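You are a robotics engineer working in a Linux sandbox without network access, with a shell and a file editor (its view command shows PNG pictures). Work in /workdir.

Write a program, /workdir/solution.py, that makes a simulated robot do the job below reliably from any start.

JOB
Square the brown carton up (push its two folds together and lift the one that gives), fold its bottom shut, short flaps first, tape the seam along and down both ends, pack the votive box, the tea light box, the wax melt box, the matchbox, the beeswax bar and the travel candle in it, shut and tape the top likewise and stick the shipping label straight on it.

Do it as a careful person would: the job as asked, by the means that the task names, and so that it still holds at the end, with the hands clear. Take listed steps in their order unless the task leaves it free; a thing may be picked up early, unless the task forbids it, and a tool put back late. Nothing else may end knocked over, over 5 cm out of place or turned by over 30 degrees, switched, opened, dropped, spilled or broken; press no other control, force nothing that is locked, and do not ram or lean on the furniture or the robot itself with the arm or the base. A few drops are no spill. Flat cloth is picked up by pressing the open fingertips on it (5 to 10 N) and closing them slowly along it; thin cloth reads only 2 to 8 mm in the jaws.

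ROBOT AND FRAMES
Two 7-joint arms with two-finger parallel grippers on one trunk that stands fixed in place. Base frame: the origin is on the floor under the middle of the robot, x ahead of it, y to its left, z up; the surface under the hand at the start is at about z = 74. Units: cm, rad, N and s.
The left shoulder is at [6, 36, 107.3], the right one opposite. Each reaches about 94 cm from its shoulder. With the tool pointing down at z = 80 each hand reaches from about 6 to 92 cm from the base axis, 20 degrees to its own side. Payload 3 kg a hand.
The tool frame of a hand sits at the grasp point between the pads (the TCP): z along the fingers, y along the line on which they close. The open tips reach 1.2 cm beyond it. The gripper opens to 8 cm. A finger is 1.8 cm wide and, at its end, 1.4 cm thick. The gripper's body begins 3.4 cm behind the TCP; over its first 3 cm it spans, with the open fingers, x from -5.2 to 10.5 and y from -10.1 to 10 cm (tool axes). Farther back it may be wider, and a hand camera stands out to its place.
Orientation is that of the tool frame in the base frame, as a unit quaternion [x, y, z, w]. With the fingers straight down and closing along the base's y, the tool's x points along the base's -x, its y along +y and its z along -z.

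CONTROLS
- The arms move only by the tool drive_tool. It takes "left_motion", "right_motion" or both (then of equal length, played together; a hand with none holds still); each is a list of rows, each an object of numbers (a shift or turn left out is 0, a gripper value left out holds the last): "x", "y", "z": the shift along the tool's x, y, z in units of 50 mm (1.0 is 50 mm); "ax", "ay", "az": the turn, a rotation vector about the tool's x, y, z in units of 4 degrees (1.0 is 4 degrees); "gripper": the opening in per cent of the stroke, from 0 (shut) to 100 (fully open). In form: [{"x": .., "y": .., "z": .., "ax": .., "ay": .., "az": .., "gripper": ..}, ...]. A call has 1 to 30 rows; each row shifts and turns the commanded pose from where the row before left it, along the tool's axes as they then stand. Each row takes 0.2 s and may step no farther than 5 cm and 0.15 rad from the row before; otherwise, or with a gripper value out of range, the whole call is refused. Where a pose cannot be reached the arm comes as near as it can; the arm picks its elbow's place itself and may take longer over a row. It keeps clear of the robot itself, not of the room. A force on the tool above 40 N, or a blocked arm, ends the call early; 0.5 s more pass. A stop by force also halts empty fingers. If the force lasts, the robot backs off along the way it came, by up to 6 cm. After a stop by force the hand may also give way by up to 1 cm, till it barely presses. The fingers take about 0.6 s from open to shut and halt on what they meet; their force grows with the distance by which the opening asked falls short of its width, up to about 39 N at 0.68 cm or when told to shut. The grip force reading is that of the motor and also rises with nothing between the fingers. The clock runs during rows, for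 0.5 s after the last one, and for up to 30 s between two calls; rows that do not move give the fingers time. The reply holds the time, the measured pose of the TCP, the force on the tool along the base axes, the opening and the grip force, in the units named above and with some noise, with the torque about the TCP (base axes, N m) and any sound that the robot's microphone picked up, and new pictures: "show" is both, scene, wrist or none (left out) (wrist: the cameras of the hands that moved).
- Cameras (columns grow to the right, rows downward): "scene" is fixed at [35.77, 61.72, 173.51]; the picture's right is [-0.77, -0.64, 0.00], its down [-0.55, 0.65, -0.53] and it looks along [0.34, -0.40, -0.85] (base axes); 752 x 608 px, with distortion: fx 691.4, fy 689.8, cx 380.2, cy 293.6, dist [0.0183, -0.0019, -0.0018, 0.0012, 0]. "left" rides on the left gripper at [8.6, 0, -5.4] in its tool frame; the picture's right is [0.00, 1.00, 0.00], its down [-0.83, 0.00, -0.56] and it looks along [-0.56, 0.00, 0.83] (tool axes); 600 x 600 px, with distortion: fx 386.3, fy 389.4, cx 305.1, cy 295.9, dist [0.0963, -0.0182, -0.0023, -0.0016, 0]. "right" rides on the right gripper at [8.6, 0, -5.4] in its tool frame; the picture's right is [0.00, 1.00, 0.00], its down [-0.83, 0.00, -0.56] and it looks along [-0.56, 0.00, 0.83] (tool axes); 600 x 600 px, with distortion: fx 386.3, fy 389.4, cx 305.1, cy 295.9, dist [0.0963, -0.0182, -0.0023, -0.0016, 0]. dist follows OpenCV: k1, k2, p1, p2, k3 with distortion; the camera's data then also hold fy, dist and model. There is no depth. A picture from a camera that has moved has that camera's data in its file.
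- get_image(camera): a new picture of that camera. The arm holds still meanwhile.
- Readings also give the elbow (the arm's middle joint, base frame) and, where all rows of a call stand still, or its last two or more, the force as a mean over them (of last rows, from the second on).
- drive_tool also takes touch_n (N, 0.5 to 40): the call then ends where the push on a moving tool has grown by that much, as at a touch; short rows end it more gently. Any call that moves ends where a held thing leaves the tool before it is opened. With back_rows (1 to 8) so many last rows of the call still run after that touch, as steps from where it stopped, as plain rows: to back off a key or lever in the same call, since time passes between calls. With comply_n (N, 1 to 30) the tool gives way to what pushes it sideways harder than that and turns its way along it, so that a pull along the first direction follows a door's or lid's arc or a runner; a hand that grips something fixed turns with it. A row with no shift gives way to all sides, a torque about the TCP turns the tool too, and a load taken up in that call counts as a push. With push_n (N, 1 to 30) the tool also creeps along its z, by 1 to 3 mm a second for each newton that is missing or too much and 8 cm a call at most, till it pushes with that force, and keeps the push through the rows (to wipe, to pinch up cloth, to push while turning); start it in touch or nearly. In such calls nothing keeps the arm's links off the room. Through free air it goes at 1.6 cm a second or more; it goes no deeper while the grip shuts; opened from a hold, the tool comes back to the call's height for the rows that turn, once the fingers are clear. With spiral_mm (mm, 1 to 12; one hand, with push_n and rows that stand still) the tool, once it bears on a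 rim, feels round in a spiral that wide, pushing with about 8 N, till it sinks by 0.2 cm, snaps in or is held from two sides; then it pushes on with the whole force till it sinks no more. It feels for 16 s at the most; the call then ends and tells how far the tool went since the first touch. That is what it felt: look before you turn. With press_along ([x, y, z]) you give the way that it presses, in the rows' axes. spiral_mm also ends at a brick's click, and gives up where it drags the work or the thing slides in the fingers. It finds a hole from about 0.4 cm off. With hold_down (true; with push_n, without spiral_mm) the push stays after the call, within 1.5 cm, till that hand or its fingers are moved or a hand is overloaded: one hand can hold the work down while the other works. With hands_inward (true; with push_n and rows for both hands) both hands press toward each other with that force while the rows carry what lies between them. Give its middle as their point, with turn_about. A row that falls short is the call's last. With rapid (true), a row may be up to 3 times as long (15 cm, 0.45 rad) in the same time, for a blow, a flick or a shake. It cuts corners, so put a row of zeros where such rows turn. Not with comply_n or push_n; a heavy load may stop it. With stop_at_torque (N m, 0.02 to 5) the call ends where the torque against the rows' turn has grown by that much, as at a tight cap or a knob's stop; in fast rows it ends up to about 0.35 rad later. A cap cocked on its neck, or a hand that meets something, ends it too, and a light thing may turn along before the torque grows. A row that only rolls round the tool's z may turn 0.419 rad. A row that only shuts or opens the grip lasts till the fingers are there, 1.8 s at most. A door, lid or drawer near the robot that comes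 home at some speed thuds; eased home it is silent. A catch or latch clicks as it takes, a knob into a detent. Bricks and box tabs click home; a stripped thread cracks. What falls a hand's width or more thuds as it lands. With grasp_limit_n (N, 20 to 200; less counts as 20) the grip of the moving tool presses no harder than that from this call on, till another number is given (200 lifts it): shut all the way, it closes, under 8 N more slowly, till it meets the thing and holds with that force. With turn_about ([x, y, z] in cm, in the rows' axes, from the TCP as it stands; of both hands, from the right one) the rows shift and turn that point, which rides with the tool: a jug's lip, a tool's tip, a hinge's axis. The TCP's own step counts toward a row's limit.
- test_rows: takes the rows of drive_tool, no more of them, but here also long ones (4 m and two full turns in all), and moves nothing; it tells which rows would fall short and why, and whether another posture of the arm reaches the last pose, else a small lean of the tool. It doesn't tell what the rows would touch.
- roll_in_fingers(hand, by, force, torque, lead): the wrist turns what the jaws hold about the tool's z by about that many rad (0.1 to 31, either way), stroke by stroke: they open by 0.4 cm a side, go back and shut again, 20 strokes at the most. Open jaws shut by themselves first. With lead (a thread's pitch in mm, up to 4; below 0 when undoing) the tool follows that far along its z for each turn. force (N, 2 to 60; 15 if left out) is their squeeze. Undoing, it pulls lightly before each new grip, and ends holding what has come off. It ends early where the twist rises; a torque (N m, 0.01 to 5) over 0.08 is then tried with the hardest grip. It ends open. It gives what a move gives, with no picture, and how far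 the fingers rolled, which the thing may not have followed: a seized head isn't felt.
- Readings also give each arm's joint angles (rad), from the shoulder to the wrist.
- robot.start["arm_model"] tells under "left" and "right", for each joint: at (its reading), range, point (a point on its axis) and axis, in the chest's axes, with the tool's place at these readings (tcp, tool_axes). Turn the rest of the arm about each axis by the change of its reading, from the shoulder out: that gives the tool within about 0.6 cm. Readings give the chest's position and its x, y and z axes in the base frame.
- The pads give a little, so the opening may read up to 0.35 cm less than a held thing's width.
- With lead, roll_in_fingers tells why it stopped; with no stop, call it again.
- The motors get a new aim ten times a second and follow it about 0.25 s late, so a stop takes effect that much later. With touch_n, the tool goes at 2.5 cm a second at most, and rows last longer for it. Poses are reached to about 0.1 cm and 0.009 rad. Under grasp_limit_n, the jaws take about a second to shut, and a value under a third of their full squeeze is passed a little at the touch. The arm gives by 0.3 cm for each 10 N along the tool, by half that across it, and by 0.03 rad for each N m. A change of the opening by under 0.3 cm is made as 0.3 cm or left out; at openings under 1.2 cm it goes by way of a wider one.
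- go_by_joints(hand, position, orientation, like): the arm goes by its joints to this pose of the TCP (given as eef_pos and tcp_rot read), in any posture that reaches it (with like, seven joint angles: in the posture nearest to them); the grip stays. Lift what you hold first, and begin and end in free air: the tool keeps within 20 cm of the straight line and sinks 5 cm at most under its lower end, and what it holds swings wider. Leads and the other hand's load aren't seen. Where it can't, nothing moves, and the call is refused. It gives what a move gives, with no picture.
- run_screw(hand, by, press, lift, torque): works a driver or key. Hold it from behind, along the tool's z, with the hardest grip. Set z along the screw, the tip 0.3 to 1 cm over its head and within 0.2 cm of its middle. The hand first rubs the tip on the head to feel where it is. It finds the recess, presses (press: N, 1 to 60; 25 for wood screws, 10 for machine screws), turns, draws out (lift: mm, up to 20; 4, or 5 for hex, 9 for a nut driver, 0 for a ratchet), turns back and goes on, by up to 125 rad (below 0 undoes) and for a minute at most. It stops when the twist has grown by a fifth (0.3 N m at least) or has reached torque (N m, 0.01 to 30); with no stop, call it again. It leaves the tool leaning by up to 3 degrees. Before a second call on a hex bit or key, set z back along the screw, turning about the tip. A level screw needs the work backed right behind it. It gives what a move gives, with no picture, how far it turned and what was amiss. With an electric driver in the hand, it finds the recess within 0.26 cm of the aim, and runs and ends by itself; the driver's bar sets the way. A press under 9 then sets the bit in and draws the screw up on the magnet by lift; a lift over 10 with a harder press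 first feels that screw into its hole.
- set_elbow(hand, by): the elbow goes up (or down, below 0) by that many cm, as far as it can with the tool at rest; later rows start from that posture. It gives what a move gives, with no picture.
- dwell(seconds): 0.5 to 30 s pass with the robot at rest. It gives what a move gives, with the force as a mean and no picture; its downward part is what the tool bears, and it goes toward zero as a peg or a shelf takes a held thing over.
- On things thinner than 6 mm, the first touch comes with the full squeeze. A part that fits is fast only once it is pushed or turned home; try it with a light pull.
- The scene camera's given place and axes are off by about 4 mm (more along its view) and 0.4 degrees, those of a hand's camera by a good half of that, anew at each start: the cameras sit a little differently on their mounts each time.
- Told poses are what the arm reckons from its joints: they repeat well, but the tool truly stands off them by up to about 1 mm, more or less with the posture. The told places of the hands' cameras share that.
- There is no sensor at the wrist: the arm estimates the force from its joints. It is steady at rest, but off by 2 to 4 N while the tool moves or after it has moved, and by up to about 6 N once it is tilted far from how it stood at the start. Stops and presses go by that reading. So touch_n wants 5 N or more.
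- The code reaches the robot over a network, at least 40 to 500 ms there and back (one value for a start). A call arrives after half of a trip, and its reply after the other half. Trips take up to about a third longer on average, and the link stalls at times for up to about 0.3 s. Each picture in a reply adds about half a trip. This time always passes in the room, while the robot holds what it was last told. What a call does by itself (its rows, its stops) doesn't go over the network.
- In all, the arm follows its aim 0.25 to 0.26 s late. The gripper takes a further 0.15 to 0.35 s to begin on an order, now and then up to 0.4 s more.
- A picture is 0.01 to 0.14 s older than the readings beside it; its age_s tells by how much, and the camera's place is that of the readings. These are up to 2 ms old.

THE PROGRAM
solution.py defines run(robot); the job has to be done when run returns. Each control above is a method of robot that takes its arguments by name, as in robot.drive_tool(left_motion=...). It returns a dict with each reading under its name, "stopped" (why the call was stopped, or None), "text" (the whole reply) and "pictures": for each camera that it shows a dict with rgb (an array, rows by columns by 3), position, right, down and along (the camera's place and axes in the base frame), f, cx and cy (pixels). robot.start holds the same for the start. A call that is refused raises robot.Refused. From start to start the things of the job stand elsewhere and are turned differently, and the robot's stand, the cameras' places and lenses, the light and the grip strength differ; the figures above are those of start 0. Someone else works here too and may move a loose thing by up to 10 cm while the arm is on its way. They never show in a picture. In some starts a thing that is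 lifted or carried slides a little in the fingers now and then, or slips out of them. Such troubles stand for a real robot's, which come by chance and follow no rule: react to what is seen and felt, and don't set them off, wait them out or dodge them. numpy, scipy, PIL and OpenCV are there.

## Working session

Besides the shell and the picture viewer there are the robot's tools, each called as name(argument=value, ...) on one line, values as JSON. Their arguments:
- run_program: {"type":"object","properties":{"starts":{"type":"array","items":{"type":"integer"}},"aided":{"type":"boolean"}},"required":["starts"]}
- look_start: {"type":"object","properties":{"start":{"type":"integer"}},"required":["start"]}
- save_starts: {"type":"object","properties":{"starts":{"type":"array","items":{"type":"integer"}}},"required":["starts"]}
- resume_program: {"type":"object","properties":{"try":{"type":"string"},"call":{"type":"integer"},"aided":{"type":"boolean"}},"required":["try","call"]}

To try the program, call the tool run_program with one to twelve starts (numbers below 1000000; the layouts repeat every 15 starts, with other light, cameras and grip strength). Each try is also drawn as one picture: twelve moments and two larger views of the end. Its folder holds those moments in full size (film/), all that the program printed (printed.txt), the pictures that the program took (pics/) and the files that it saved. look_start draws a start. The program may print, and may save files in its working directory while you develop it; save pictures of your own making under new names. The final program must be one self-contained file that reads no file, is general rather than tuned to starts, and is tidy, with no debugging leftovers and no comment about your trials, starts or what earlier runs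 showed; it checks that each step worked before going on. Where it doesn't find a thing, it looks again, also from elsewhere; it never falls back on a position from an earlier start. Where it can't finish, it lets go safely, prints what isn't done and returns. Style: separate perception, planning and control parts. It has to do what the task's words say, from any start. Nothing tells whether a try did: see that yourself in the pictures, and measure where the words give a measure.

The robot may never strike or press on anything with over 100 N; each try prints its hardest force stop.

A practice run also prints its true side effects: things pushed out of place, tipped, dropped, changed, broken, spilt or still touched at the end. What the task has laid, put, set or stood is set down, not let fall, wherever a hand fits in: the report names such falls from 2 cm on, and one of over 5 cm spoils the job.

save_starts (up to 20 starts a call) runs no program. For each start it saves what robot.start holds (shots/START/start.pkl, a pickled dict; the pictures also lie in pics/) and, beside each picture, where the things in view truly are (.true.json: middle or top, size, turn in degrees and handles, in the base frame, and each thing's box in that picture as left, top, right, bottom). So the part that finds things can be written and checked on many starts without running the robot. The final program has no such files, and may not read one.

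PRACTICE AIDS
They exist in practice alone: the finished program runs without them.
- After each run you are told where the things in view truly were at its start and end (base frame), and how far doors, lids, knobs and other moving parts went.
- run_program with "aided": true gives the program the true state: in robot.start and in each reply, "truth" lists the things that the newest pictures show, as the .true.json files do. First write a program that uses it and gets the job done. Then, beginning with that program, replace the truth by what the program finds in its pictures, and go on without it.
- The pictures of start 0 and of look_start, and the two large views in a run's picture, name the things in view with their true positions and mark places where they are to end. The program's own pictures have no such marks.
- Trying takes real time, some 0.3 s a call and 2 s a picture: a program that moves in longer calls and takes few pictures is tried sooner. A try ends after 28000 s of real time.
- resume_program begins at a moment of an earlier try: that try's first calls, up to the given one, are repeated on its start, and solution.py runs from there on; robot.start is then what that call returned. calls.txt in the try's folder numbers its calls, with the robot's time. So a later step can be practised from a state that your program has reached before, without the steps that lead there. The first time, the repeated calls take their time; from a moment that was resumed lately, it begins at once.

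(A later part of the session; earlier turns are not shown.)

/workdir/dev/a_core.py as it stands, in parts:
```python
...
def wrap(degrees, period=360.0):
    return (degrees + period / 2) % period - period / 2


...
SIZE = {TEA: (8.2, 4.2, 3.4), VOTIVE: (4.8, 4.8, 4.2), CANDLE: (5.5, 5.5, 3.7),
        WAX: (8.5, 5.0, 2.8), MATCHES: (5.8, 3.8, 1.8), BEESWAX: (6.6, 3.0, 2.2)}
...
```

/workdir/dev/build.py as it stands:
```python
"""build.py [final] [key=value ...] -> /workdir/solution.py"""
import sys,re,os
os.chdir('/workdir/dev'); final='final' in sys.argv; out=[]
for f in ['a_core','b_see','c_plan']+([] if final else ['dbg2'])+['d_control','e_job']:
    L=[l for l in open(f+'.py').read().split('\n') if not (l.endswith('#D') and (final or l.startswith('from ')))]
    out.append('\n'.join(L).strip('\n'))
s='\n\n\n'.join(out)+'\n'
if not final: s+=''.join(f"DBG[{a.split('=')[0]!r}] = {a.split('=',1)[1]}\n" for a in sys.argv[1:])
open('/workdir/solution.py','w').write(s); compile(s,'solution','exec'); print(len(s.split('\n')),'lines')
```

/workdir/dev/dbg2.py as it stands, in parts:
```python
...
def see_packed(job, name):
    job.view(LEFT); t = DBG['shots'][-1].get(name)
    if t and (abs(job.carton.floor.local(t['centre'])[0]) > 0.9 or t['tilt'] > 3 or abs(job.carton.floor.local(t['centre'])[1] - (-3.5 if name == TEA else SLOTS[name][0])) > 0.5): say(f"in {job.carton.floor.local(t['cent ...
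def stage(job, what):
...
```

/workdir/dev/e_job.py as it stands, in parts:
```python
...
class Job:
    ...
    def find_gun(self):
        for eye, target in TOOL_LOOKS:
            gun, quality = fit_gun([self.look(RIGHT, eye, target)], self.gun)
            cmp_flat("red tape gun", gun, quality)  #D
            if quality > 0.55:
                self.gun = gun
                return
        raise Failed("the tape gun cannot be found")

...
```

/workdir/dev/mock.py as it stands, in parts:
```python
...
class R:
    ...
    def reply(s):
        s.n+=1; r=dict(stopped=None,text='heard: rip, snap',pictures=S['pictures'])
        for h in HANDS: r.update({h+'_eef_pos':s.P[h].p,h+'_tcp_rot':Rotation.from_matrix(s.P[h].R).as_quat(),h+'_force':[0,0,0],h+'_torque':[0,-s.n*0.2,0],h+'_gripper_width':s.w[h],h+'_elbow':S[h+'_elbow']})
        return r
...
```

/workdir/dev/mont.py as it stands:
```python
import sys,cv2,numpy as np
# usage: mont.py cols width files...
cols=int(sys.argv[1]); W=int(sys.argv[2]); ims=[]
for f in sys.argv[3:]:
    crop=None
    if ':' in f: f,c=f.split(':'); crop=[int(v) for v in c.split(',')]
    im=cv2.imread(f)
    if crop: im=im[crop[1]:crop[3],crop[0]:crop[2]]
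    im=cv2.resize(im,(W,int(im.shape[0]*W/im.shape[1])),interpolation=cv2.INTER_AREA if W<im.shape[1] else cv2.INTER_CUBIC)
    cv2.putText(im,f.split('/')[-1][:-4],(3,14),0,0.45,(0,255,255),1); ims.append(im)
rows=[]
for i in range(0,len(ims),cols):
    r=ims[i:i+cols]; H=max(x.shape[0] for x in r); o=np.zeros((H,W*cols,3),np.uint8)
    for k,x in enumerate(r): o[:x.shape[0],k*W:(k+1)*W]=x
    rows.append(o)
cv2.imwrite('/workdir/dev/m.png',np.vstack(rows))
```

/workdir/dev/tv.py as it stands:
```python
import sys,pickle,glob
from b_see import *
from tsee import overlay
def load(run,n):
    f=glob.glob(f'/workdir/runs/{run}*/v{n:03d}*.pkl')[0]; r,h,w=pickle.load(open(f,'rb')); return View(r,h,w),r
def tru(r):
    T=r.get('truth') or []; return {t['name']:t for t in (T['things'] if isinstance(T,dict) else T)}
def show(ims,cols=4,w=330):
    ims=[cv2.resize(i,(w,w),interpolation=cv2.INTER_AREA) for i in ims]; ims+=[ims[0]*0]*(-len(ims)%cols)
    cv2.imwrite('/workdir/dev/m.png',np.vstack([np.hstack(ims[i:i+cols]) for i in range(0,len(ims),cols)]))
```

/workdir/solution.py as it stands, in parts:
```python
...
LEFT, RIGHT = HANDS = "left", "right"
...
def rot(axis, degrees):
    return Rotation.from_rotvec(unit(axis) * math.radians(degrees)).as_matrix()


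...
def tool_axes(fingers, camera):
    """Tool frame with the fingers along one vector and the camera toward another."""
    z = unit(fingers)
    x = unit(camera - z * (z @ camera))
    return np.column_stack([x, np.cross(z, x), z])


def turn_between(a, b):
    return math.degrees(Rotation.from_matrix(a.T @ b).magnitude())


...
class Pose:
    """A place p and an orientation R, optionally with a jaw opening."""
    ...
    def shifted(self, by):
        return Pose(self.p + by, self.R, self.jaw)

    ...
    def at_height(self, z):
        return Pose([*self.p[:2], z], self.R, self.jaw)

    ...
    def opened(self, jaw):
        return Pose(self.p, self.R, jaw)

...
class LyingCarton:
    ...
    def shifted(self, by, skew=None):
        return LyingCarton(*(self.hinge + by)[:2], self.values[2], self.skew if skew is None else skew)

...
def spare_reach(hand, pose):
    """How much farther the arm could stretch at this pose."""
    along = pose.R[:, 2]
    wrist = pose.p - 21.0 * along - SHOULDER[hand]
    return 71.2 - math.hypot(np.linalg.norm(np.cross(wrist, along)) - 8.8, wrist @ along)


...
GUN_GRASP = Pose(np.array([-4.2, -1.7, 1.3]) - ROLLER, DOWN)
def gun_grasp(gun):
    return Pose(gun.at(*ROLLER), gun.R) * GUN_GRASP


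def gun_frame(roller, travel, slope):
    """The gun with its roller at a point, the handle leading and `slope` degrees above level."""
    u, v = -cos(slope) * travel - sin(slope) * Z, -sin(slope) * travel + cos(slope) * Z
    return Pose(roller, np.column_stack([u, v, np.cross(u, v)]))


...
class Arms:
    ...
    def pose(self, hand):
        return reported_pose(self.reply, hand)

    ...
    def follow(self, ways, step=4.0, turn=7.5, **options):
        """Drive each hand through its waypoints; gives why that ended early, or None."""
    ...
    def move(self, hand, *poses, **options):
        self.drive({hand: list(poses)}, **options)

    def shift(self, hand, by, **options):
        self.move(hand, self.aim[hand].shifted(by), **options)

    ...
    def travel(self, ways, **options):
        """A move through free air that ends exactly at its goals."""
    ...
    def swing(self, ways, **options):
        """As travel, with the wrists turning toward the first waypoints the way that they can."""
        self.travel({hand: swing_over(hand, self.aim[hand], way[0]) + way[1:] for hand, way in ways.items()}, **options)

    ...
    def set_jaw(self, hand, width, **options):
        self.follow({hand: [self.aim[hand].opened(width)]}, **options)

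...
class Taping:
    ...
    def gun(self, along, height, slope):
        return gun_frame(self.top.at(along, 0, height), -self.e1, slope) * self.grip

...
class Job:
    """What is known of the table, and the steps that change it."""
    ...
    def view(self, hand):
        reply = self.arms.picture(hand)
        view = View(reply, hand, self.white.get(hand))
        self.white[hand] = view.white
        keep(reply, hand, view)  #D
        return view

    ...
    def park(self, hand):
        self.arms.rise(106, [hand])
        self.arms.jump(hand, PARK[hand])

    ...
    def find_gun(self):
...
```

```bash
cd /workdir; for d in runs/066_*; do echo; echo "== $d"; cat $d/log.txt; done
```

```text
== runs/066_start18

[0] find: end 57.5; C11 73,-2,9 s2; 
[11] lay: bee0.0; 
[28] square: C32 73,-2,9 s2; drag [0. 3.]; C41 73,0,9 s2; drag [-2.  1.]; C50 71,1,9 s2; C75 68,-10,8 s44; C100 68,-11,9 s78; 
[100] stand: C104 68,-11,9 s78; C122 63,8,1 s78; 
[122] shut: C126 63,8,1 s78; C139 63,8,-3 s87; C160 63,7,-6 s88; !170 up_far_wall<lay: stopped in row 2 (right hand): the held thing left the tool; the commanded pose is now the measured one; 
FAILED@170 stopped in row 2 (right hand): the held thing left the tool; the comma shut_and_tape:1795 lay:1280 up_far_wall:1288 travel:1025;  L[60.8,7.6,93.8]F[-2,0,25]w7.9 R[80.3,4.2,105.8]F[-1,-2,-4]w0.0; C183 62,7,-6 s88; C205 64,6,-4 s88; gun q0.32; gun q0.24; gun q0.37; gun q0.38; 
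FAILED@213 the tape gun cannot be found shut_and_tape:1792 pick_gun:1779;  L[59.3,7.2,93.9]F[-3,0,25]w7.9 R[56.7,-32.2,109.1]F[1,1,2]w8.0; C221 63,6,-5 s88; C243 65,4,-4 s88; gun q0.37; gun q0.09; gun q0.26; gun q0.51; 
FAILED@251 the tape gun cannot be found persist:1609 shut_and_tape:1792 pick_gun:1779;  L[60.3,5.9,93.9]F[-5,-3,25]w7.9 R[56.7,-32.2,109.1]F[1,-1,1]w8.0; 
== runs/066_start19

[0] find: end 57.5; C11 71,-3,-8 s2; 
[11] lay: mat-0.0; 
[29] square: C33 71,-3,-7 s2; drag [-8. -1.]; C43 63,-4,-7 s2; !57 open_folds<open_up: stopped in row 16 (left hand): the force on the tool passed its limit at 40 N (the readings are from after the stop); the commande; 
FAILED@57 stopped in row 16 (left hand): the force on the tool passed its limit  open_up:1740 open_folds:1111 move:1013;  L[63.0,16.8,75.7]F[1,0,1]w0.0 R[59.6,-10.4,89.9]F[1,-1,1]w0.0; C67 61,-0,-7 s26; C92 60,-1,-9 s80; 
[92] stand: C96 61,-1,-9 s80; C113 63,8,-1 s79; 
[113] shut: C117 63,8,-1 s79; C131 63,8,-5 s87; C152 64,7,-8 s88; 12.7,-5.2T-0.2F-2 12.4,-5.2T-0.3F-2 12.4,-5.2T-0.6F-2 |touch; 12.1,-5.0T-1.5F-3r 11.1,2.0T-0.2F-2r |top; 10.5,1.0T-0.2F-2 10.1,0.9T-0.2F5r 9.4,1.0T-0.2F6 4.9,1.0T-0.1F5r -10.4,1.0T-0.3F4rrrrr |near; -13.6,1.1T-0.2F-2 -13.6,-0.5T0.1F-2 -12.4,-1.3T0.2F-1r -12.4,-4.9T0.1F-1r |cut; -12.3,-5.2T0.2F-2 -12.3,-5.2T0.5F-3 -12.5,-5.2T0.6F-3s C205 64,7,-7 s88; 
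[205] turn: C209 64,7,-8 s88; C229 63,8,-1 s88; 
[229] pack: C233 63,8,-1 s88; C248 63,8,-1 s88; tea-0.1; vot0.1; !298 rise<pack_good<pack: stopped in row 1 (left hand): the held thing left the tool; the commanded pose is now the measured one; 
FAILED@300 the travel candle slipped out of the fingers pack_good:1692;  L[63.1,4.2,83.3]F[0,0,0]w0.0 R[44.0,-36.0,110.0]F[0,0,0]w8.0; tra-0.1; wax0.0; wax0.0; mat0.3; bee0.1; bee-0.0; 
[409] shut: C415 63,8,0 s88; C431 62,8,0 s88; C453 63,9,-1 s88; !461 shut_and_tape: stopped in row 3 (right hand): the held thing left the tool; the commanded pose is now the measured one; 
FAILED@461 stopped in row 3 (right hand): the held thing left the tool; the comma shut_and_tape:1794 move:1013;  L[60.0,7.9,85.9]F[-6,5,26]w8.0 R[70.3,-31.1,87.4]F[0,0,1]w0.0; C473 61,9,-1 s88; 12.5,-5.3T-0.2F-3 12.5,-5.2T-0.8F-3 |touch; 12.1,-5.0T-1.5F-3r 11.2,2.0T-0.3F-4rr |top; 10.4,1.0T-0.2F2 10.1,1.0T-0.2F4 9.4,1.0T-0.2F5 4.9,1.0T-0.1F6r -10.1,1.0T-0.7F6rrrrrr |near; -13.6,1.0T-0.3F-3 -13.6,-0.7T0.1F-1 -12.4,-1.3T0.1F-1r -12.4,-5.0T0.1F-1r |cut; -12.3,-5.4T0.7F-5sr -12.3,-5.3T0.4F-4sr -12.5,-5.3T0.6F-2srsrsrs C526 62,9,-2 s88; 
[526] stick: C530 61,9,-2 s88; label F[-6,0,21]w8.0 F[3,2,5]w0.0; label off [-0.1 -3.4  0. ] -0.7; 
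== runs/066_start20

[0] find: end 67.5; C@10 q1.00 72.5,6.8,-0,2 e-0.5,-0.2,-0,0; 
[10] lay: bee0.0; 
[28] square: C32 73,7,1 s2; drag [-12.  -3.]; C42 61,4,1 s2; C66 60,-5,0 s44; !79 set_creases<square: stopped in row 2 (right hand): the force on the tool passed its limit at 46 N (the readings are from after the stop); the commande; 
FAILED@79 stopped in row 2 (right hand): the force on the tool passed its limit  square:1750 set_creases:1141 move:1013;  L[53.9,43.6,102.1]F[0,-1,0]w0.0 R[60.5,0.3,92.6]F[1,0,5]w3.9; C89 60,-2,1 s44; !94 set_creases<square: stopped in row 4 (left hand): the force on the tool passed its limit at 40 N (the readings are from after the stop); the commanded; 
FAILED@94 stopped in row 4 (left hand): the force on the tool passed its limit a square:1750 set_creases:1132;  L[60.2,22.9,78.2]F[2,1,1]w0.0 R[60.6,-14.2,89.5]F[2,0,-1]w4.0; C104 60,-2,1 s44; !108 set_creases<square: stopped in row 4 (left hand): the force on the tool passed its limit at 40 N (the readings are from after the stop); the commanded; 
FAILED@108 stopped in row 4 (left hand): the force on the tool passed its limit a persist:1609 square:1750 set_creases:1132;  L[60.2,22.9,78.2]F[2,0,3]w0.0 R[60.7,-14.1,89.7]F[2,0,1]w4.0; 
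== runs/066_start21

[0] find: end 78.0; C11 64,14,4 s2; 
[11] lay: mat-0.0; bee0.0; 
[46] square: C@50 q0.69 63.8,14.1,3,2 e-0.0,-0.1,-1,0; drag [-2.  4.]; C@59 q0.67 62.2,17.6,3,2 e-0.1,-0.1,0,0; C@83 q0.65 61.9,7.7,2,41 e0.2,0.2,-1,-2; C107 62,7,3 s79; 
[107] stand: C111 62,7,3 s79; C128 62,11,1 s78; 
[128] shut: C132 62,11,1 s78; C145 62,11,-3 s87; C167 62,11,-6 s88; 12.6,-5.2T0.1F-5 12.6,-5.2T-0.2F-4 |touch; 11.9,-5.0T-0.7F-5r 11.2,1.9T0.2F-5r |top; 10.6,1.4T0.2F8r 10.3,1.4T0.2F4 9.3,1.4T0.2F4r 4.9,1.4T0.5F5r -10.2,1.1T-0.1F3rrrrrr |near; -13.5,1.0T0.2F-4 -13.5,-0.6T0.4F-4 -12.4,-1.2T0.5F-2r -12.5,-5.0T0.5F-3r |cut; -12.4,-5.2T0.6F-6 -12.3,-5.2T0.4F-6 -12.4,-5.3T0.8F-3s C218 62,11,-5 s88; 
[218] turn: C222 62,11,-5 s88; C243 61,12,0 s88; 
[243] pack: C247 61,12,0 s88; C263 61,11,1 s88; tea0.0; tea0.0; !312 rise<pack_good<pack: stopped in row 4 (left hand): the held thing left the tool; the commanded pose is now the measured one; 
FAILED@315 the votive box slipped out of the fingers pack_good:1692;  L[61.1,15.0,80.4]F[2,-2,-4]w0.0 R[44.0,-36.0,110.0]F[1,0,-1]w8.0; vot0.2; tra-0.1; !365 rise<pack_good<pack: stopped in row 1 (left hand): the held thing left the tool; the commanded pose is now the measured one; 
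FAILED@368 the wax melt box slipped out of the fingers pack_good:1692;  L[61.1,14.6,83.2]F[1,-1,-5]w0.0 R[44.0,-36.0,114.0]F[0,-1,-1]w8.0; 
FAILED@376 things are not where they were near the wax melt box pack_good:1688;  L[66.3,46.6,83.8]F[1,0,-4]w8.0 R[43.9,-36.0,118.0]F[1,-1,-1]w8.0; wax-0.1; mat-0.1; bee-0.1; 
[436] shut: C442 61,11,1 s88; C457 61,11,1 s88; !473 shut_long_flaps: stopped in row 12 (left hand): the force on the tool passed its limit at 40 N (the readings are from after the stop); the commande; 
FAILED@473 stopped in row 12 (left hand): the force on the tool passed its limit  shut_and_tape:1791 shut:1772 shut_long_flaps:1222 press:1021 move:1013;  L[58.3,10.9,86.3]F[3,-4,7]w8.0 R[48.6,-15.1,96.1]F[2,-2,0]w1.6; C482 60,11,0 s88; confirm 0.74; C503 59,10,-3 s88; 12.7,-4.8T0.3F9 12.5,-4.8T0.1F9 12.4,-4.8T-0.2F10r |touch; 11.8,-4.8T-0.7F5 11.6,1.5T-0.6F-5rsr |top; 11.3,0.5T-0.7F-3r 11.0,-0.3T-0.7F-3 10.4,-1.0T-0.8F-3w2.3sr 6.2,-2.0T-1.1F-4w2.8r 
FAILED@528 the gun has turned in the fingers shut_and_tape:1795 lay:1281 along_seam:1308 roll:1269;  L[57.3,10.4,86.0]F[-1,-1,25]w7.9 R[69.6,8.2,100.9]F[8,1,-4]w2.8; C542 59,10,-2 s88; !558 shut_long_flaps: stopped in row 12 (left hand): the force on the tool passed its limit at 40 N (the readings are from after the stop); the commande; 
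FAILED@558 stopped in row 12 (left hand): the force on the tool passed its limit  persist:1609 shut_and_tape:1791 shut:1772 shut_long_flaps:1222 press:1021 move:1013;  L[56.4,10.2,86.3]F[2,-3,7]w7.9 R[45.2,-15.5,96.0]F[2,-2,0]w1.6; 
== runs/066_start22

[0] find: end 57.5; C12 70,-5,7 s2; 
[12] lay: 
FAILED@16 the fingers did not close on the travel candle move_good:1641 pick:1630;  L[86.2,17.7,77.0]F[0,1,-1]w0.0 R[44.0,-36.0,110.0]F[2,0,2]w8.0; wax-0.1; 
[50] square: C54 70,-5,7 s2; drag [-4.  3.]; C64 66,-2,6 s2; C88 66,-6,6 s43; C113 66,-7,7 s79; 
[113] stand: C117 66,-7,7 s79; C134 64,8,-1 s79; 
[134] shut: C138 64,8,-1 s79; C152 63,8,-5 s87; C174 64,7,-6 s88; 12.7,-5.1T-0.0F-4 12.4,-5.1T0.1F-4 12.2,-5.2T-0.2F-4 |touch; 11.8,-4.8T-0.9F-6r 11.2,2.0T-0.0F-6r |top; 10.4,0.9T0.0F-6 10.1,0.7T0.2F-5 9.3,0.7T0.2F2r 4.9,0.7T0.3F3r -10.2,1.0T-0.1F2rrrrr |near; -13.6,1.1T0.2F-5 -13.6,-0.5T0.1F-3 -12.6,-1.3T0.4F-3r -12.5,-5.0T0.4F-4r |cut; -12.4,-5.2T0.5F-5 -12.3,-5.1T0.6F-6 -12.5,-5.1T0.7F-4s C225 64,7,-6 s88; 
[225] turn: C229 64,7,-6 s88; C249 63,8,0 s88; 
[249] pack: C253 63,8,-0 s88; C268 64,8,-0 s88; !284 set_down<pack_good<pack: stopped in row 11 (left hand): the arm was blocked (forearm on something outside); the commanded pose is now the measured one; tea0.2; vot0.0; 
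FAILED@316 there is no way to take the travel candle ;  L[66.7,22.2,110.8]F[-1,2,-1]w8.0 R[44.0,-36.0,110.0]F[3,0,0]w8.0; 
FAILED@321 there is no way to take the travel candle ;  L[64.1,44.0,113.9]F[0,0,-1]w8.0 R[44.0,-36.0,114.0]F[1,0,-2]w8.0; 
FAILED@326 there is no way to take the travel candle ;  L[64.1,44.0,113.9]F[-1,0,0]w8.0 R[44.0,-36.0,118.0]F[1,0,-1]w8.0; 
FAILED@331 there is no way to take the travel candle persist:1609 pack:1706 persist:1609;  L[64.1,44.0,113.9]F[-1,1,0]w8.0 R[44.0,-36.0,122.0]F[4,2,-1]w8.0; 
```

```bash
cd /workdir/dev
cat > moves.py <<'E'
import sys
from tv import *
for d in sys.argv[1:]:
  for d in sorted(glob.glob(f'/workdir/runs/{d}*')):
    last={}; o=[]
    for f in sorted(glob.glob(d+'/v*.pkl')):
        r=pickle.load(open(f,'rb'))[0]
        for n,t in tru(r).items():
            if n in SIZE or n=='red tape gun':
                p=np.array(t['centre'])
                if n in last and (np.linalg.norm(p-last[n][0])>1.5) and not (n in SIZE and p[1]<19 and 55<p[0]<70 and t.get('tilt',0)<5):
                    o.append(f"{f[-8:-4]} {n.split()[-1 if n[0]=='r' else 0][:3]} {(p-last[n][0]).round(1).tolist()}>{p.round().astype(int).tolist()} y{wrap(t['yaw']-last[n][1]):.0f}" + (f" t{t['tilt']}" if t.get('tilt') else ''))
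                last[n]=p,t['yaw']
    print(d.split('/')[-1],'; '.join(o).replace(', ',','))
E
python moves.py 060 062_start6 063 066; cd ..; python dev/mont.py 3 440 runs/066_start18/film/{06,07,11}_*.png $(ls runs/066_start18/pics/*right.png | tail -4 | head -3)
```

```text
060_start1 030l mat [-9.1,11.8,0.0]>[58,46,75] y20
062_start6 018l tea [8.2,-4.2,0.0]>[94,66,76] y4
063_start0 421l vot [-1.7,-47.5,-73.7]>[62,-37,3] y43 t90; 421l tea [9.8,-38.6,-72.7]>[74,-35,3] y101 t91; 421l wax [7.7,-50.8,-76.4]>[71,-40,4] y125 t90; 421l mat [3.1,-36.1,-80.9]>[66,-33,1] y121 t177; 421l bee [-6.3,-41.3,-80.4]>[57,-31,2] y157 t177; 421l tra [4.8,-31.5,-75.7]>[68,-29,4] y111 t157
063_start2 026l mat [-26.4,4.6,0.0]>[60,54,75] y1; 460l vot [-26.5,0.0,-73.7]>[35,12,3] y-1 t6; 460l tea [-28.4,-0.4,-73.2]>[34,4,3] y-1 t167; 460l wax [-21.0,-0.2,-76.3]>[41,11,4] y-2 t141; 460l mat [-18.0,0.2,-80.0]>[43,4,2] y15 t177; 460l bee [-17.7,-0.2,-80.3]>[44,11,2] y-1 t177; 460l tra [-25.9,2.7,-72.9]>[36,7,7] y-138 t99
063_start9 026l vot [4.4,32.7,-73.7]>[62,60,2] y-32 t90; 056l wax [-15.6,26.4,-72.9]>[65,67,2] y-117 t90
066_start18 028l bee [-18.0,32.2,0.0]>[71,52,75] y-82
066_start19 029l mat [-34.2,13.3,0.0]>[58,36,75] y-19; 088l wax [0.3,1.7,0.0]>[71,28,75] y4; 340l wax [-5.5,20.4,0.0]>[66,48,75] y20; 394l bee [-15.5,24.5,0.0]>[66,49,75] y21; 470l gun [1.3,-1.0,0.0]>[76,-30,77] y11
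066_start20 028l bee [-14.0,25.2,0.0]>[77,45,75] y105
066_start21 028l mat [-18.7,25.5,0.0]>[72,58,75] y-31; 046l bee [-19.6,20.6,0.0]>[69,68,75] y1; 284l tea [-28.3,-33.9,0.0]>[58,36,76] y178; 376l wax [7.3,-2.4,0.0]>[71,45,75] y0; 539l gun [4.9,0.8,0.0]>[77,-7,77] y0
066_start22 022l tra [7.8,-5.3,0.0]>[94,12,76] y-7; 040l wax [6.7,22.4,0.0]>[74,47,75] y20
```

View /workdir/dev/m.png

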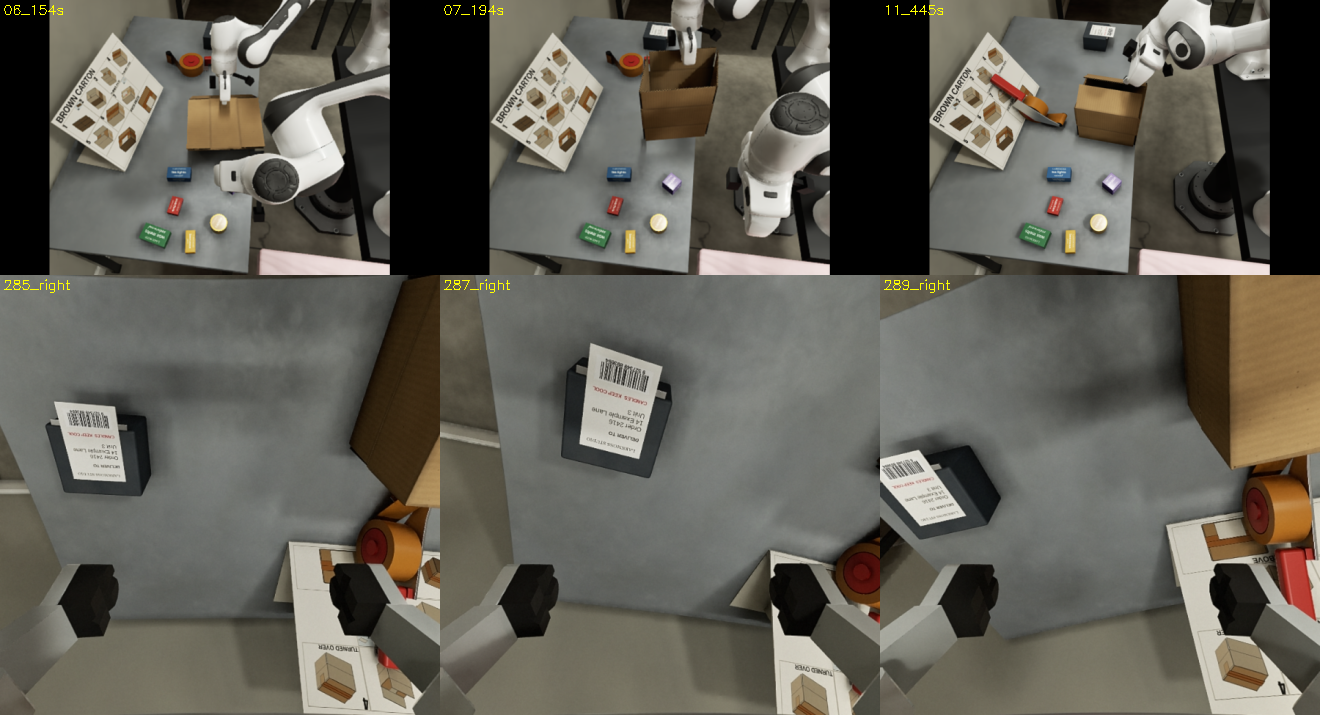

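```bash
cd /workdir/dev
python build.py >/dev/null; cat >> ../solution.py <<'E'

def run(robot):
    job = Job(robot); a = job.arms
    job.find_gun(); job.park(LEFT)
    for tilt, cam in ((40, 1), (50, 1), (58, 1)):
        R = rot(Y, -tilt) @ tool_axes(-Z, X)
        p = Pose([80, 36, 88], R, 8)
        a.swing({LEFT: [p.at_height(95), p]})
        why = a.follow({LEFT: [Pose([92, 36, 83], R), Pose([101, 36, 83], R)]}, step=1)
        q = a.pose(LEFT); print(tilt, q.p.round(2), round(spare_reach(LEFT, q), 2), round(turn_between(q.R, R), 1), np.degrees(a.reply['left_joint angles']).round(), why and why[:140])
        a.follow({LEFT: [a.aim[LEFT].shifted(1.5 * X)]}); q = a.pose(LEFT); print('  more', q.p.round(2), round(spare_reach(LEFT, q), 2), round(turn_between(q.R, R), 1), np.degrees(a.reply['left_joint angles']).round()[3])
        a.move(LEFT, p)
    job.park(LEFT)
    g = gun_grasp(job.gun)
    for slide in (0, -1.5):
        h = g.shifted(slide * job.gun.R[:, 0])
        a.swing({RIGHT: [h.opened(8).shifted(13 * Z)]})
        a.move(RIGHT, h.opened(6).shifted(4 * Z), h.opened(6), step=1.5); a.set_jaw(RIGHT, 0); job.view(RIGHT)
        a.shift(RIGHT, 25 * Z, step=2.5); job.view(RIGHT)
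        a.travel({RIGHT: [gun_frame([77, -12, 88], -X, 87) * GUN_GRASP]}, step=2.5, turn=5); job.view(RIGHT)
        a.travel({RIGHT: [h.shifted(25 * Z), h.shifted(3 * Z)]}); a.move(RIGHT, h.shifted(0.1 * Z), step=0.5); a.set_jaw(RIGHT, 6); a.shift(RIGHT, 8 * Z)
E
```

```text
(no output)
```

run_program(starts=[1], aided=true)

```text
start 1: the program crashed; ended at 32 s after 14 calls; force stops 0; side effects: none; picture: runs/067_start1/film.png
truly, at the start (base frame, cm): brown carton middle [73.0, 18.0, 74.2], turned -90.0 degrees; votive box middle [73.2, 57.1, 76.1], turned 25.0 degrees; brown carton inside top [68.5, 18.0, 82.3], turned -90.0 degrees; tea light box middle [73.5, 46.4, 75.7], turned -29.0 degrees; wax melt box middle [85.4, 47.4, 75.4], turned -173.0 degrees; matchbox middle [67.3, 34.0, 74.9], turned -155.0 degrees; beeswax bar middle [86.1, 36.8, 75.1], turned -153.0 degrees; travel candle middle [65.2, 56.2, 75.8], turned 12.0 degrees; shipping label middle [77.5, -34.0, 81.5], turned -90.0 degrees; red tape gun middle [73.9, -19.1, 76.9], turned 10.0 degrees; brown carton right bottom flap middle [64.3, -1.0, 74.5], turned to -0.0 degrees (shut 90.0, open 0.0); brown carton right wall middle [73.0, -1.0, 74.5], turned to 2.0 degrees (shut 90.0, open 0.0); brown carton back bottom flap middle [63.9, 2.0, 75.1], turned to 0.0 degrees (shut 90.0, open 0.0); brown carton back wall middle [73.0, 2.0, 75.1], turned to 178.0 degrees (shut 90.0, open 0.0); brown carton right top flap middle [81.7, -1.0, 74.5], turned to -0.0 degrees (shut 90.0, open 0.0); brown carton back top flap middle [82.1, 2.0, 75.1], turned to 0.0 degrees (shut 90.0, open 0.0)
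truly, at the end (base frame, cm): brown carton middle [73.0, 18.0, 74.2], turned -90.0 degrees; votive box middle [73.2, 57.1, 76.1], turned 25.0 degrees; brown carton inside top [68.5, 18.0, 82.3], turned -90.0 degrees; tea light box middle [73.5, 46.4, 75.7], turned -29.0 degrees; wax melt box middle [85.4, 47.4, 75.4], turned -173.0 degrees; matchbox middle [67.3, 34.0, 74.9], turned -155.0 degrees; beeswax bar middle [86.1, 36.8, 75.1], turned -153.0 degrees; travel candle middle [65.2, 56.2, 75.8], turned 12.0 degrees; shipping label middle [77.5, -34.0, 81.5], turned -90.0 degrees; brown carton left top flap middle [81.7, 21.0, 74.8], turned to 0.0 degrees (shut 90.0, open 0.0); brown carton left wall middle [73.0, 21.0, 74.8], turned to 2.0 degrees (shut 90.0, open 0.0); brown carton front top flap middle [82.1, 18.0, 74.2], turned to 0.0 degrees (shut 90.0, open 0.0); brown carton left bottom flap middle [64.3, 21.0, 74.8], turned to 0.0 degrees (shut 90.0, open 0.0); brown carton front bottom flap middle [63.9, 18.0, 74.2], turned to 0.0 degrees (shut 90.0, open 0.0); brown carton back top flap middle [82.1, 2.0, 75.1], turned to 0.0 degrees (shut 90.0, open 0.0); brown carton back wall middle [73.0, 2.0, 75.1], turned to 178.0 degrees (shut 90.0, open 0.0)
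truly, parts that move: brown carton right bottom flap turns from 90 (shut) to 0 (open) degrees: -0 at the start, -0 to -0 on the way, -0 at the end; brown carton right wall turns from 90 (shut) to 0 (open) degrees: 2 at the start, 2 to 2 on the way, 2 at the end; brown carton back bottom flap turns from 90 (shut) to 0 (open) degrees: 0 at the start, 0 to 0 on the way, 0 at the end; brown carton back wall turns from 90 (shut) to 0 (open) degrees: 178 at the start, 178 to 178 on the way, 178 at the end; brown carton right top flap turns from 90 (shut) to 0 (open) degrees: -0 at the start, -0 to -0 on the way, -0 at the end; brown carton back top flap turns from 90 (shut) to 0 (open) degrees: 0 at the start, 0 to 0 on the way, 0 at the end; brown carton left bottom flap turns from 90 (shut) to 0 (open) degrees: 0 at the start, 0 to 0 on the way, 0 at the end; brown carton front bottom flap turns from 90 (shut) to 0 (open) degrees: 0 at the start, 0 to 0 on the way, 0 at the end
40 [96.54 36.03 82.95] -0.49 0.5 [  -1.   87.    5.   26.   -7.   27. -177.] left hand out of reach, approached as far as the arm can: row 18 (row 18: the arm is stretched; short by 0.5 cm and 0.0 rad)
  more [96.53 36.01 82.87] -0.5 0.5 26.0
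50 [97.18 35.98 82.92] -0.45 0.4 [  -1.   91.    3.   23.   -4.   16. -179.] left hand out of reach, approached as far as the arm can: row 19 (row 19: the arm is stretched; short by 0.8 cm and 0.0 rad)
  more [97.17 35.96 82.92] -0.44 0.4 23.0
Traceback (most recent call last):
  File "solution.py", line 1874, in run
    a.swing({LEFT: [p.at_height(95), p]})
    ~~~~~~~^^^^^^^^^^^^^^^^^^^^^^^^^^^^^^
  File "solution.py", line 1038, in swing
    self.travel({hand: swing_over(hand, self.aim[hand], way[0]) + way[1:] for hand, way in ways.items()}, **options)
    ~~~~~~~~~~~^^^^^^^^^^^^^^^^^^^^^^^^^^^^^^^^^^^^^^^^^^^^^^^^^^^^^^^^^^^^^^^^^^^^^^^^^^^^^^^^^^^^^^^^^^^^^^^^^^^^^
  File "solution.py", line 1025, in travel
    self.drive(ways, **options)
    ~~~~~~~~~~^^^^^^^^^^^^^^^^^
  File "solution.py", line 1010, in drive
    raise Stopped(why)
<run_path>.Stopped: left hand out of reach, approached as far as the arm can: row 4 (row 4: joint 6 at its end (1 is at the shoulder); short by 1.4 cm and 0.0 rad)
```

```bash
cd /workdir; python dev/mont.py 3 330 $(ls runs/067_start1/pics/*right.png | tail -6); ls runs/067_start1/*.pkl | tr '\n' ' '
```

```text
runs/067_start1/v002r.pkl 
```

View /workdir/dev/m.png

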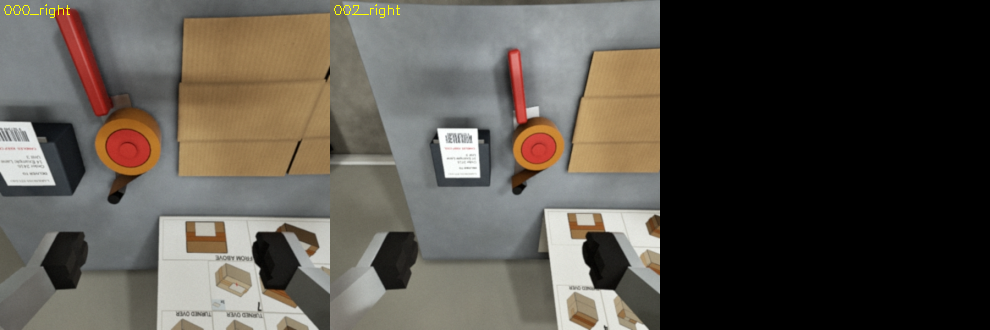

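```bash
cd /workdir; wc -l dev/*.py; cat dev/a_core.py
```

```text
   258 dev/a_core.py
   303 dev/b_see.py
     9 dev/build.py
   289 dev/c_plan.py
    33 dev/clear.py
   259 dev/core.py
   559 dev/d_control.py
    64 dev/dbg.py
    68 dev/dbg2.py
   395 dev/e_job.py
     2 dev/ed.py
    48 dev/kin.py
    27 dev/layouts.py
   119 dev/lib.py
    42 dev/mock.py
     0 dev/mock_extra.py
    16 dev/mont.py
    14 dev/moves.py
    38 dev/stats.py
   493 dev/steps.py
   135 dev/steps_old.py
   493 dev/steps_v2.py
    17 dev/sum.py
    13 dev/t.py
    44 dev/tplan.py
    29 dev/tsee.py
    10 dev/tv.py
  3777 total
"""Set up, pack, tape and label a folding carton with two arms.

The file has five parts: geometry, perception, planning, control, and the job that ties them together.
Lengths are in cm, angles in degrees, forces in N.
"""
import math

import cv2
import numpy as np
from scipy.ndimage import map_coordinates
from scipy.optimize import least_squares
from scipy.spatial import cKDTree
from scipy.spatial.transform import Rotation

# ======================================================================================================================
# Geometry
# ======================================================================================================================

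X, Y, Z = np.eye(3)
LEFT, RIGHT = HANDS = "left", "right"
SIDE = {LEFT: 1, RIGHT: -1}
SHOULDER = {LEFT: np.array([6.0, 36.0, 107.3]), RIGHT: np.array([6.0, -36.0, 107.3])}
TABLE, TABLE_EDGE = 74.0, 53.0
TIP = 1.2


class Failed(Exception):
    """A step of the job could not be done."""


class Stopped(Failed):
    """A move ended early."""


def unit(v):
    v = np.asarray(v, float)
    return v / np.linalg.norm(v)


def rot(axis, degrees):
    return Rotation.from_rotvec(unit(axis) * math.radians(degrees)).as_matrix()


def sin(degrees):
    return math.sin(math.radians(degrees))


def cos(degrees):
    return math.cos(math.radians(degrees))


def heading(degrees):
    return np.array([cos(degrees), sin(degrees), 0.0])


def bearing(v):
    return math.degrees(math.atan2(v[1], v[0]))


def wrap(degrees, period=360.0):
    return (degrees + period / 2) % period - period / 2


def ramp(value, start, end):
    return float(np.clip((value - start) / (end - start), 0, 1))


def sweep(start, end, step):
    """Values after `start` up to `end`, no more than `step` apart."""
    return np.linspace(start, end, max(math.ceil(abs(end - start) / step), 1) + 1)[1:]


def tool_axes(fingers, camera):
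    """Tool frame with the fingers along one vector and the camera toward another."""
    z = unit(fingers)
    x = unit(camera - z * (z @ camera))
    return np.column_stack([x, np.cross(z, x), z])


def turn_between(a, b):
    return math.degrees(Rotation.from_matrix(a.T @ b).magnitude())


DOWN = tool_axes(-Z, -X)


class Pose:
    """A place p and an orientation R, optionally with a jaw opening."""

    def __init__(self, p, R, jaw=None):
        self.p, self.R, self.jaw = np.asarray(p, float), R, jaw

    @staticmethod
    def level(x, y, z, yaw):
        return Pose([x, y, z], rot(Z, yaw))

    @staticmethod
    def placing(local, point, R, jaw=None):
        """The pose that has orientation R and puts its own point `local` at `point`."""
        return Pose(np.asarray(point, float) - R @ np.asarray(local, float), R, jaw)

    @property
    def yaw(self):
        return bearing(self.R[:, 0])

    def at(self, *local):
        return self.p + self.R @ np.array(local, float)

    def carry(self, points):
        return self.p + points @ self.R.T

    def local(self, points):
        return (np.asarray(points, float) - self.p) @ self.R

    def shifted(self, by):
        return Pose(self.p + by, self.R, self.jaw)

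    def backed(self, distance):
        return self.shifted(-distance * self.R[:, 2])

    def at_height(self, z):
        return Pose([*self.p[:2], z], self.R, self.jaw)

    def turned(self, axis, degrees, about):
        Q = rot(axis, degrees)
        return Pose(about + Q @ (self.p - about), Q @ self.R, self.jaw)

    def opened(self, jaw):
        return Pose(self.p, self.R, jaw)

    def apart(self, other, lever=10.0):
        """How far a point `lever` from the origin may lie from its place under the other pose."""
        return np.linalg.norm(self.p - other.p) + lever * math.radians(turn_between(self.R, other.R))

    def __mul__(self, other):
        return Pose(self.p + self.R @ other.p, self.R @ other.R, other.jaw)

    def inverse(self):
        return Pose(-self.p @ self.R, self.R.T)


def between(a, b, share):
    spin = Rotation.from_matrix(a.R.T @ b.R).as_rotvec()
    return Pose(a.p + (b.p - a.p) * share, a.R @ Rotation.from_rotvec(spin * share).as_matrix(), b.jaw)


def box(low, high):
    return np.array([[x, y, z] for x in (low[0], high[0]) for y in (low[1], high[1]) for z in (low[2], high[2])], float)


def drum(x, y, radius, low, high):
    return np.array([[x + radius * cos(a), y + radius * sin(a), z] for a in range(0, 360, 15) for z in (low, high)])


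def cloud(parts):
    """Points about a centimetre apart all over the parts, which are boxes or drums."""
    points = [np.zeros((0, 3))]
    for part in parts:
        if len(part) == 8:
            edges = part[[4, 2, 1]] - part[0]
            shares = [np.linspace(0, 1, round(np.linalg.norm(edge)) + 1) for edge in edges]
            points.append(part[0] + np.stack(np.meshgrid(*shares), -1).reshape(-1, 3) @ edges)
        else:
            low, high = part[::2], part[1::2]
            points += [low + share * (high - low) for share in np.linspace(0, 1, 5)]
            points += [high + share * (high.mean(axis=0) - high) for share in (0.25, 0.5, 0.75)]
    return np.vstack(points)


def hand_boxes(jaw):
    """Lower and upper corners of the gripper's parts in the tool frame: body, motor, camera and fingers."""
    half = jaw / 2
    fingers = np.array([[-0.9, half, -2.4, 0.9, half + 1.4, TIP], [-1.05, half, -3.4, 1.05, half + 2.6, -1.6]])
    return np.vstack([[[-2.9, -10.2, -11, 2.9, 10.2, -3.4], [-5.2, -1.5, -8.2, -2.5, 1.5, -4.5], [7.6, -1.4, -8.4, 11.1, 1.4, -5.1]],
                      fingers, fingers[:, [0, 4, 2, 3, 1, 5]] * [1, -1, 1, 1, -1, 1]]).reshape(-1, 2, 3)


# The carton: inner lengths of its walls, width of its flaps, thickness of its card.
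LONG, SHORT, DEPTH, FLAP, CARD = 22.0, 16.0, 10.2, 8.0, 0.35
FAR_FLAP, LEFT_FLAP, NEAR_FLAP, RIGHT_FLAP = range(4)


def tube_parts(skew, upper, lower):
    """Walls and flaps of the carton around its middle, x along the long walls and z along the tube.

    `skew` is the angle between its walls; `upper` and `lower` are the angles of the flaps, 0 open and 90 shut.
    """
    long, short = LONG / 2 * X, SHORT / 2 * heading(skew)
    corners, parts = box((-1, 0, 0), (1, 1, CARD)), []
    for k, (middle, half) in enumerate(((long, short), (short, -long), (-long, -short), (-short, long))):
        inward, crease = np.cross(Z, unit(half)), DEPTH / 2 - (0.4 if k in (FAR_FLAP, NEAR_FLAP) else 0)
        parts.append(middle - crease * Z + corners @ [half, 2 * crease * Z, -inward])
        for up, angle in ((Z, upper[k]), (-Z, lower[k])):
            along, normal = cos(angle) * up + sin(angle) * inward, sin(angle) * up - cos(angle) * inward
            parts.append(middle + crease * up + corners @ [half - 0.15 * unit(half), FLAP * along, normal])
    return parts


class LyingCarton:
    """The tube on its front wall: `hinge` is the middle of that wall's right crease, `axis` runs from bottom to top."""

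    def __init__(self, x, y, yaw, skew):
        self.values, self.skew = [x, y, yaw, skew], skew
        self.hinge, self.axis, self.across = np.array([x, y, TABLE + CARD]), heading(yaw), heading(yaw + 90)

    def fold(self, skew):
        return self.hinge + SHORT * (sin(skew) * Z - cos(skew) * self.across)

    def shifted(self, by, skew=None):
        return LyingCarton(*(self.hinge + by)[:2], self.values[2], self.skew if skew is None else skew)

    @property
    def middle(self):
        return (self.hinge + self.fold(self.skew) + LONG * self.across) / 2

    def parts(self):
        frame = Pose(self.middle, np.column_stack([-self.across, Z, -self.axis]))
        return [frame.carry(part) for part in tube_parts(self.skew, [0] * 4, [0] * 4)]


class StandingCarton:
    """The tube on end, either on its open top flaps or on its shut bottom; x runs along the seam, away from the robot."""

    def __init__(self, upright, x, y, yaw, skew, *flaps):
        self.upright, self.values, self.skew, self.flaps = upright, [x, y, yaw, skew, *flaps], skew, np.array(flaps)
        self.rim = Pose.level(x, y, TABLE + DEPTH + (0 if upright else FLAP), yaw)
        self.top, self.floor = self.rim.shifted(CARD * Z), self.rim.at_height(TABLE + 0.4)

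    def with_flaps(self, short, long):
        return StandingCarton(self.upright, *self.values[:4], short, long, short, long)

    def parts(self):
        frame = self.rim.shifted(-DEPTH / 2 * Z)
        return [frame.carry(part) for part in tube_parts(self.skew, self.flaps, [90 * self.upright] * 4)]


TEA, VOTIVE, CANDLE = "tea light box", "votive box", "travel candle"
WAX, MATCHES, BEESWAX = "wax melt box", "matchbox", "beeswax bar"
SIZE = {TEA: (8.2, 4.2, 3.4), VOTIVE: (4.8, 4.8, 4.2), CANDLE: (5.5, 5.5, 3.7),
        WAX: (8.5, 5.0, 2.8), MATCHES: (5.8, 3.8, 1.8), BEESWAX: (6.6, 3.0, 2.2)}


def good_shape(name):
    """A good in its own frame: origin under its middle, x along it."""
    length, width, height = SIZE[name]
    if name == CANDLE:
        return drum(0, 0, width / 2, 0, height)
    return box((-length / 2, -width / 2, 0), (length / 2, width / 2, height))


# The tape gun lies on its side; its x runs from the handle to the roller.
GUN_LEVEL, ROLLER, ROLLER_RADIUS = TABLE + 2.9, np.array([14.2, -5.1, 0.0]), 1.15
GUN_HANDLE, GUN_ROLL = box((-15.3, -2.8, -1.6), (-2.3, -0.6, 1.6)), drum(3.8, 0.9, 5.3, -2.4, 2.4)
GUN_PARTS = [GUN_HANDLE, GUN_ROLL, box((8, -6.3, -2.9), (15.4, -1.5, 2.9))]
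# The label lies on its feeder; its x runs from the free end to the feeder.
LABEL_LEVEL, LABEL_LENGTH, LABEL_WIDTH = TABLE + 7.5, 11.4, 7.6
LABEL = box((-LABEL_LENGTH / 2, -LABEL_WIDTH / 2, -0.02), (LABEL_LENGTH / 2, LABEL_WIDTH / 2, 0))
FEEDER = box((-3.3, -6, -7.5), (8.5, 6, 0))
```

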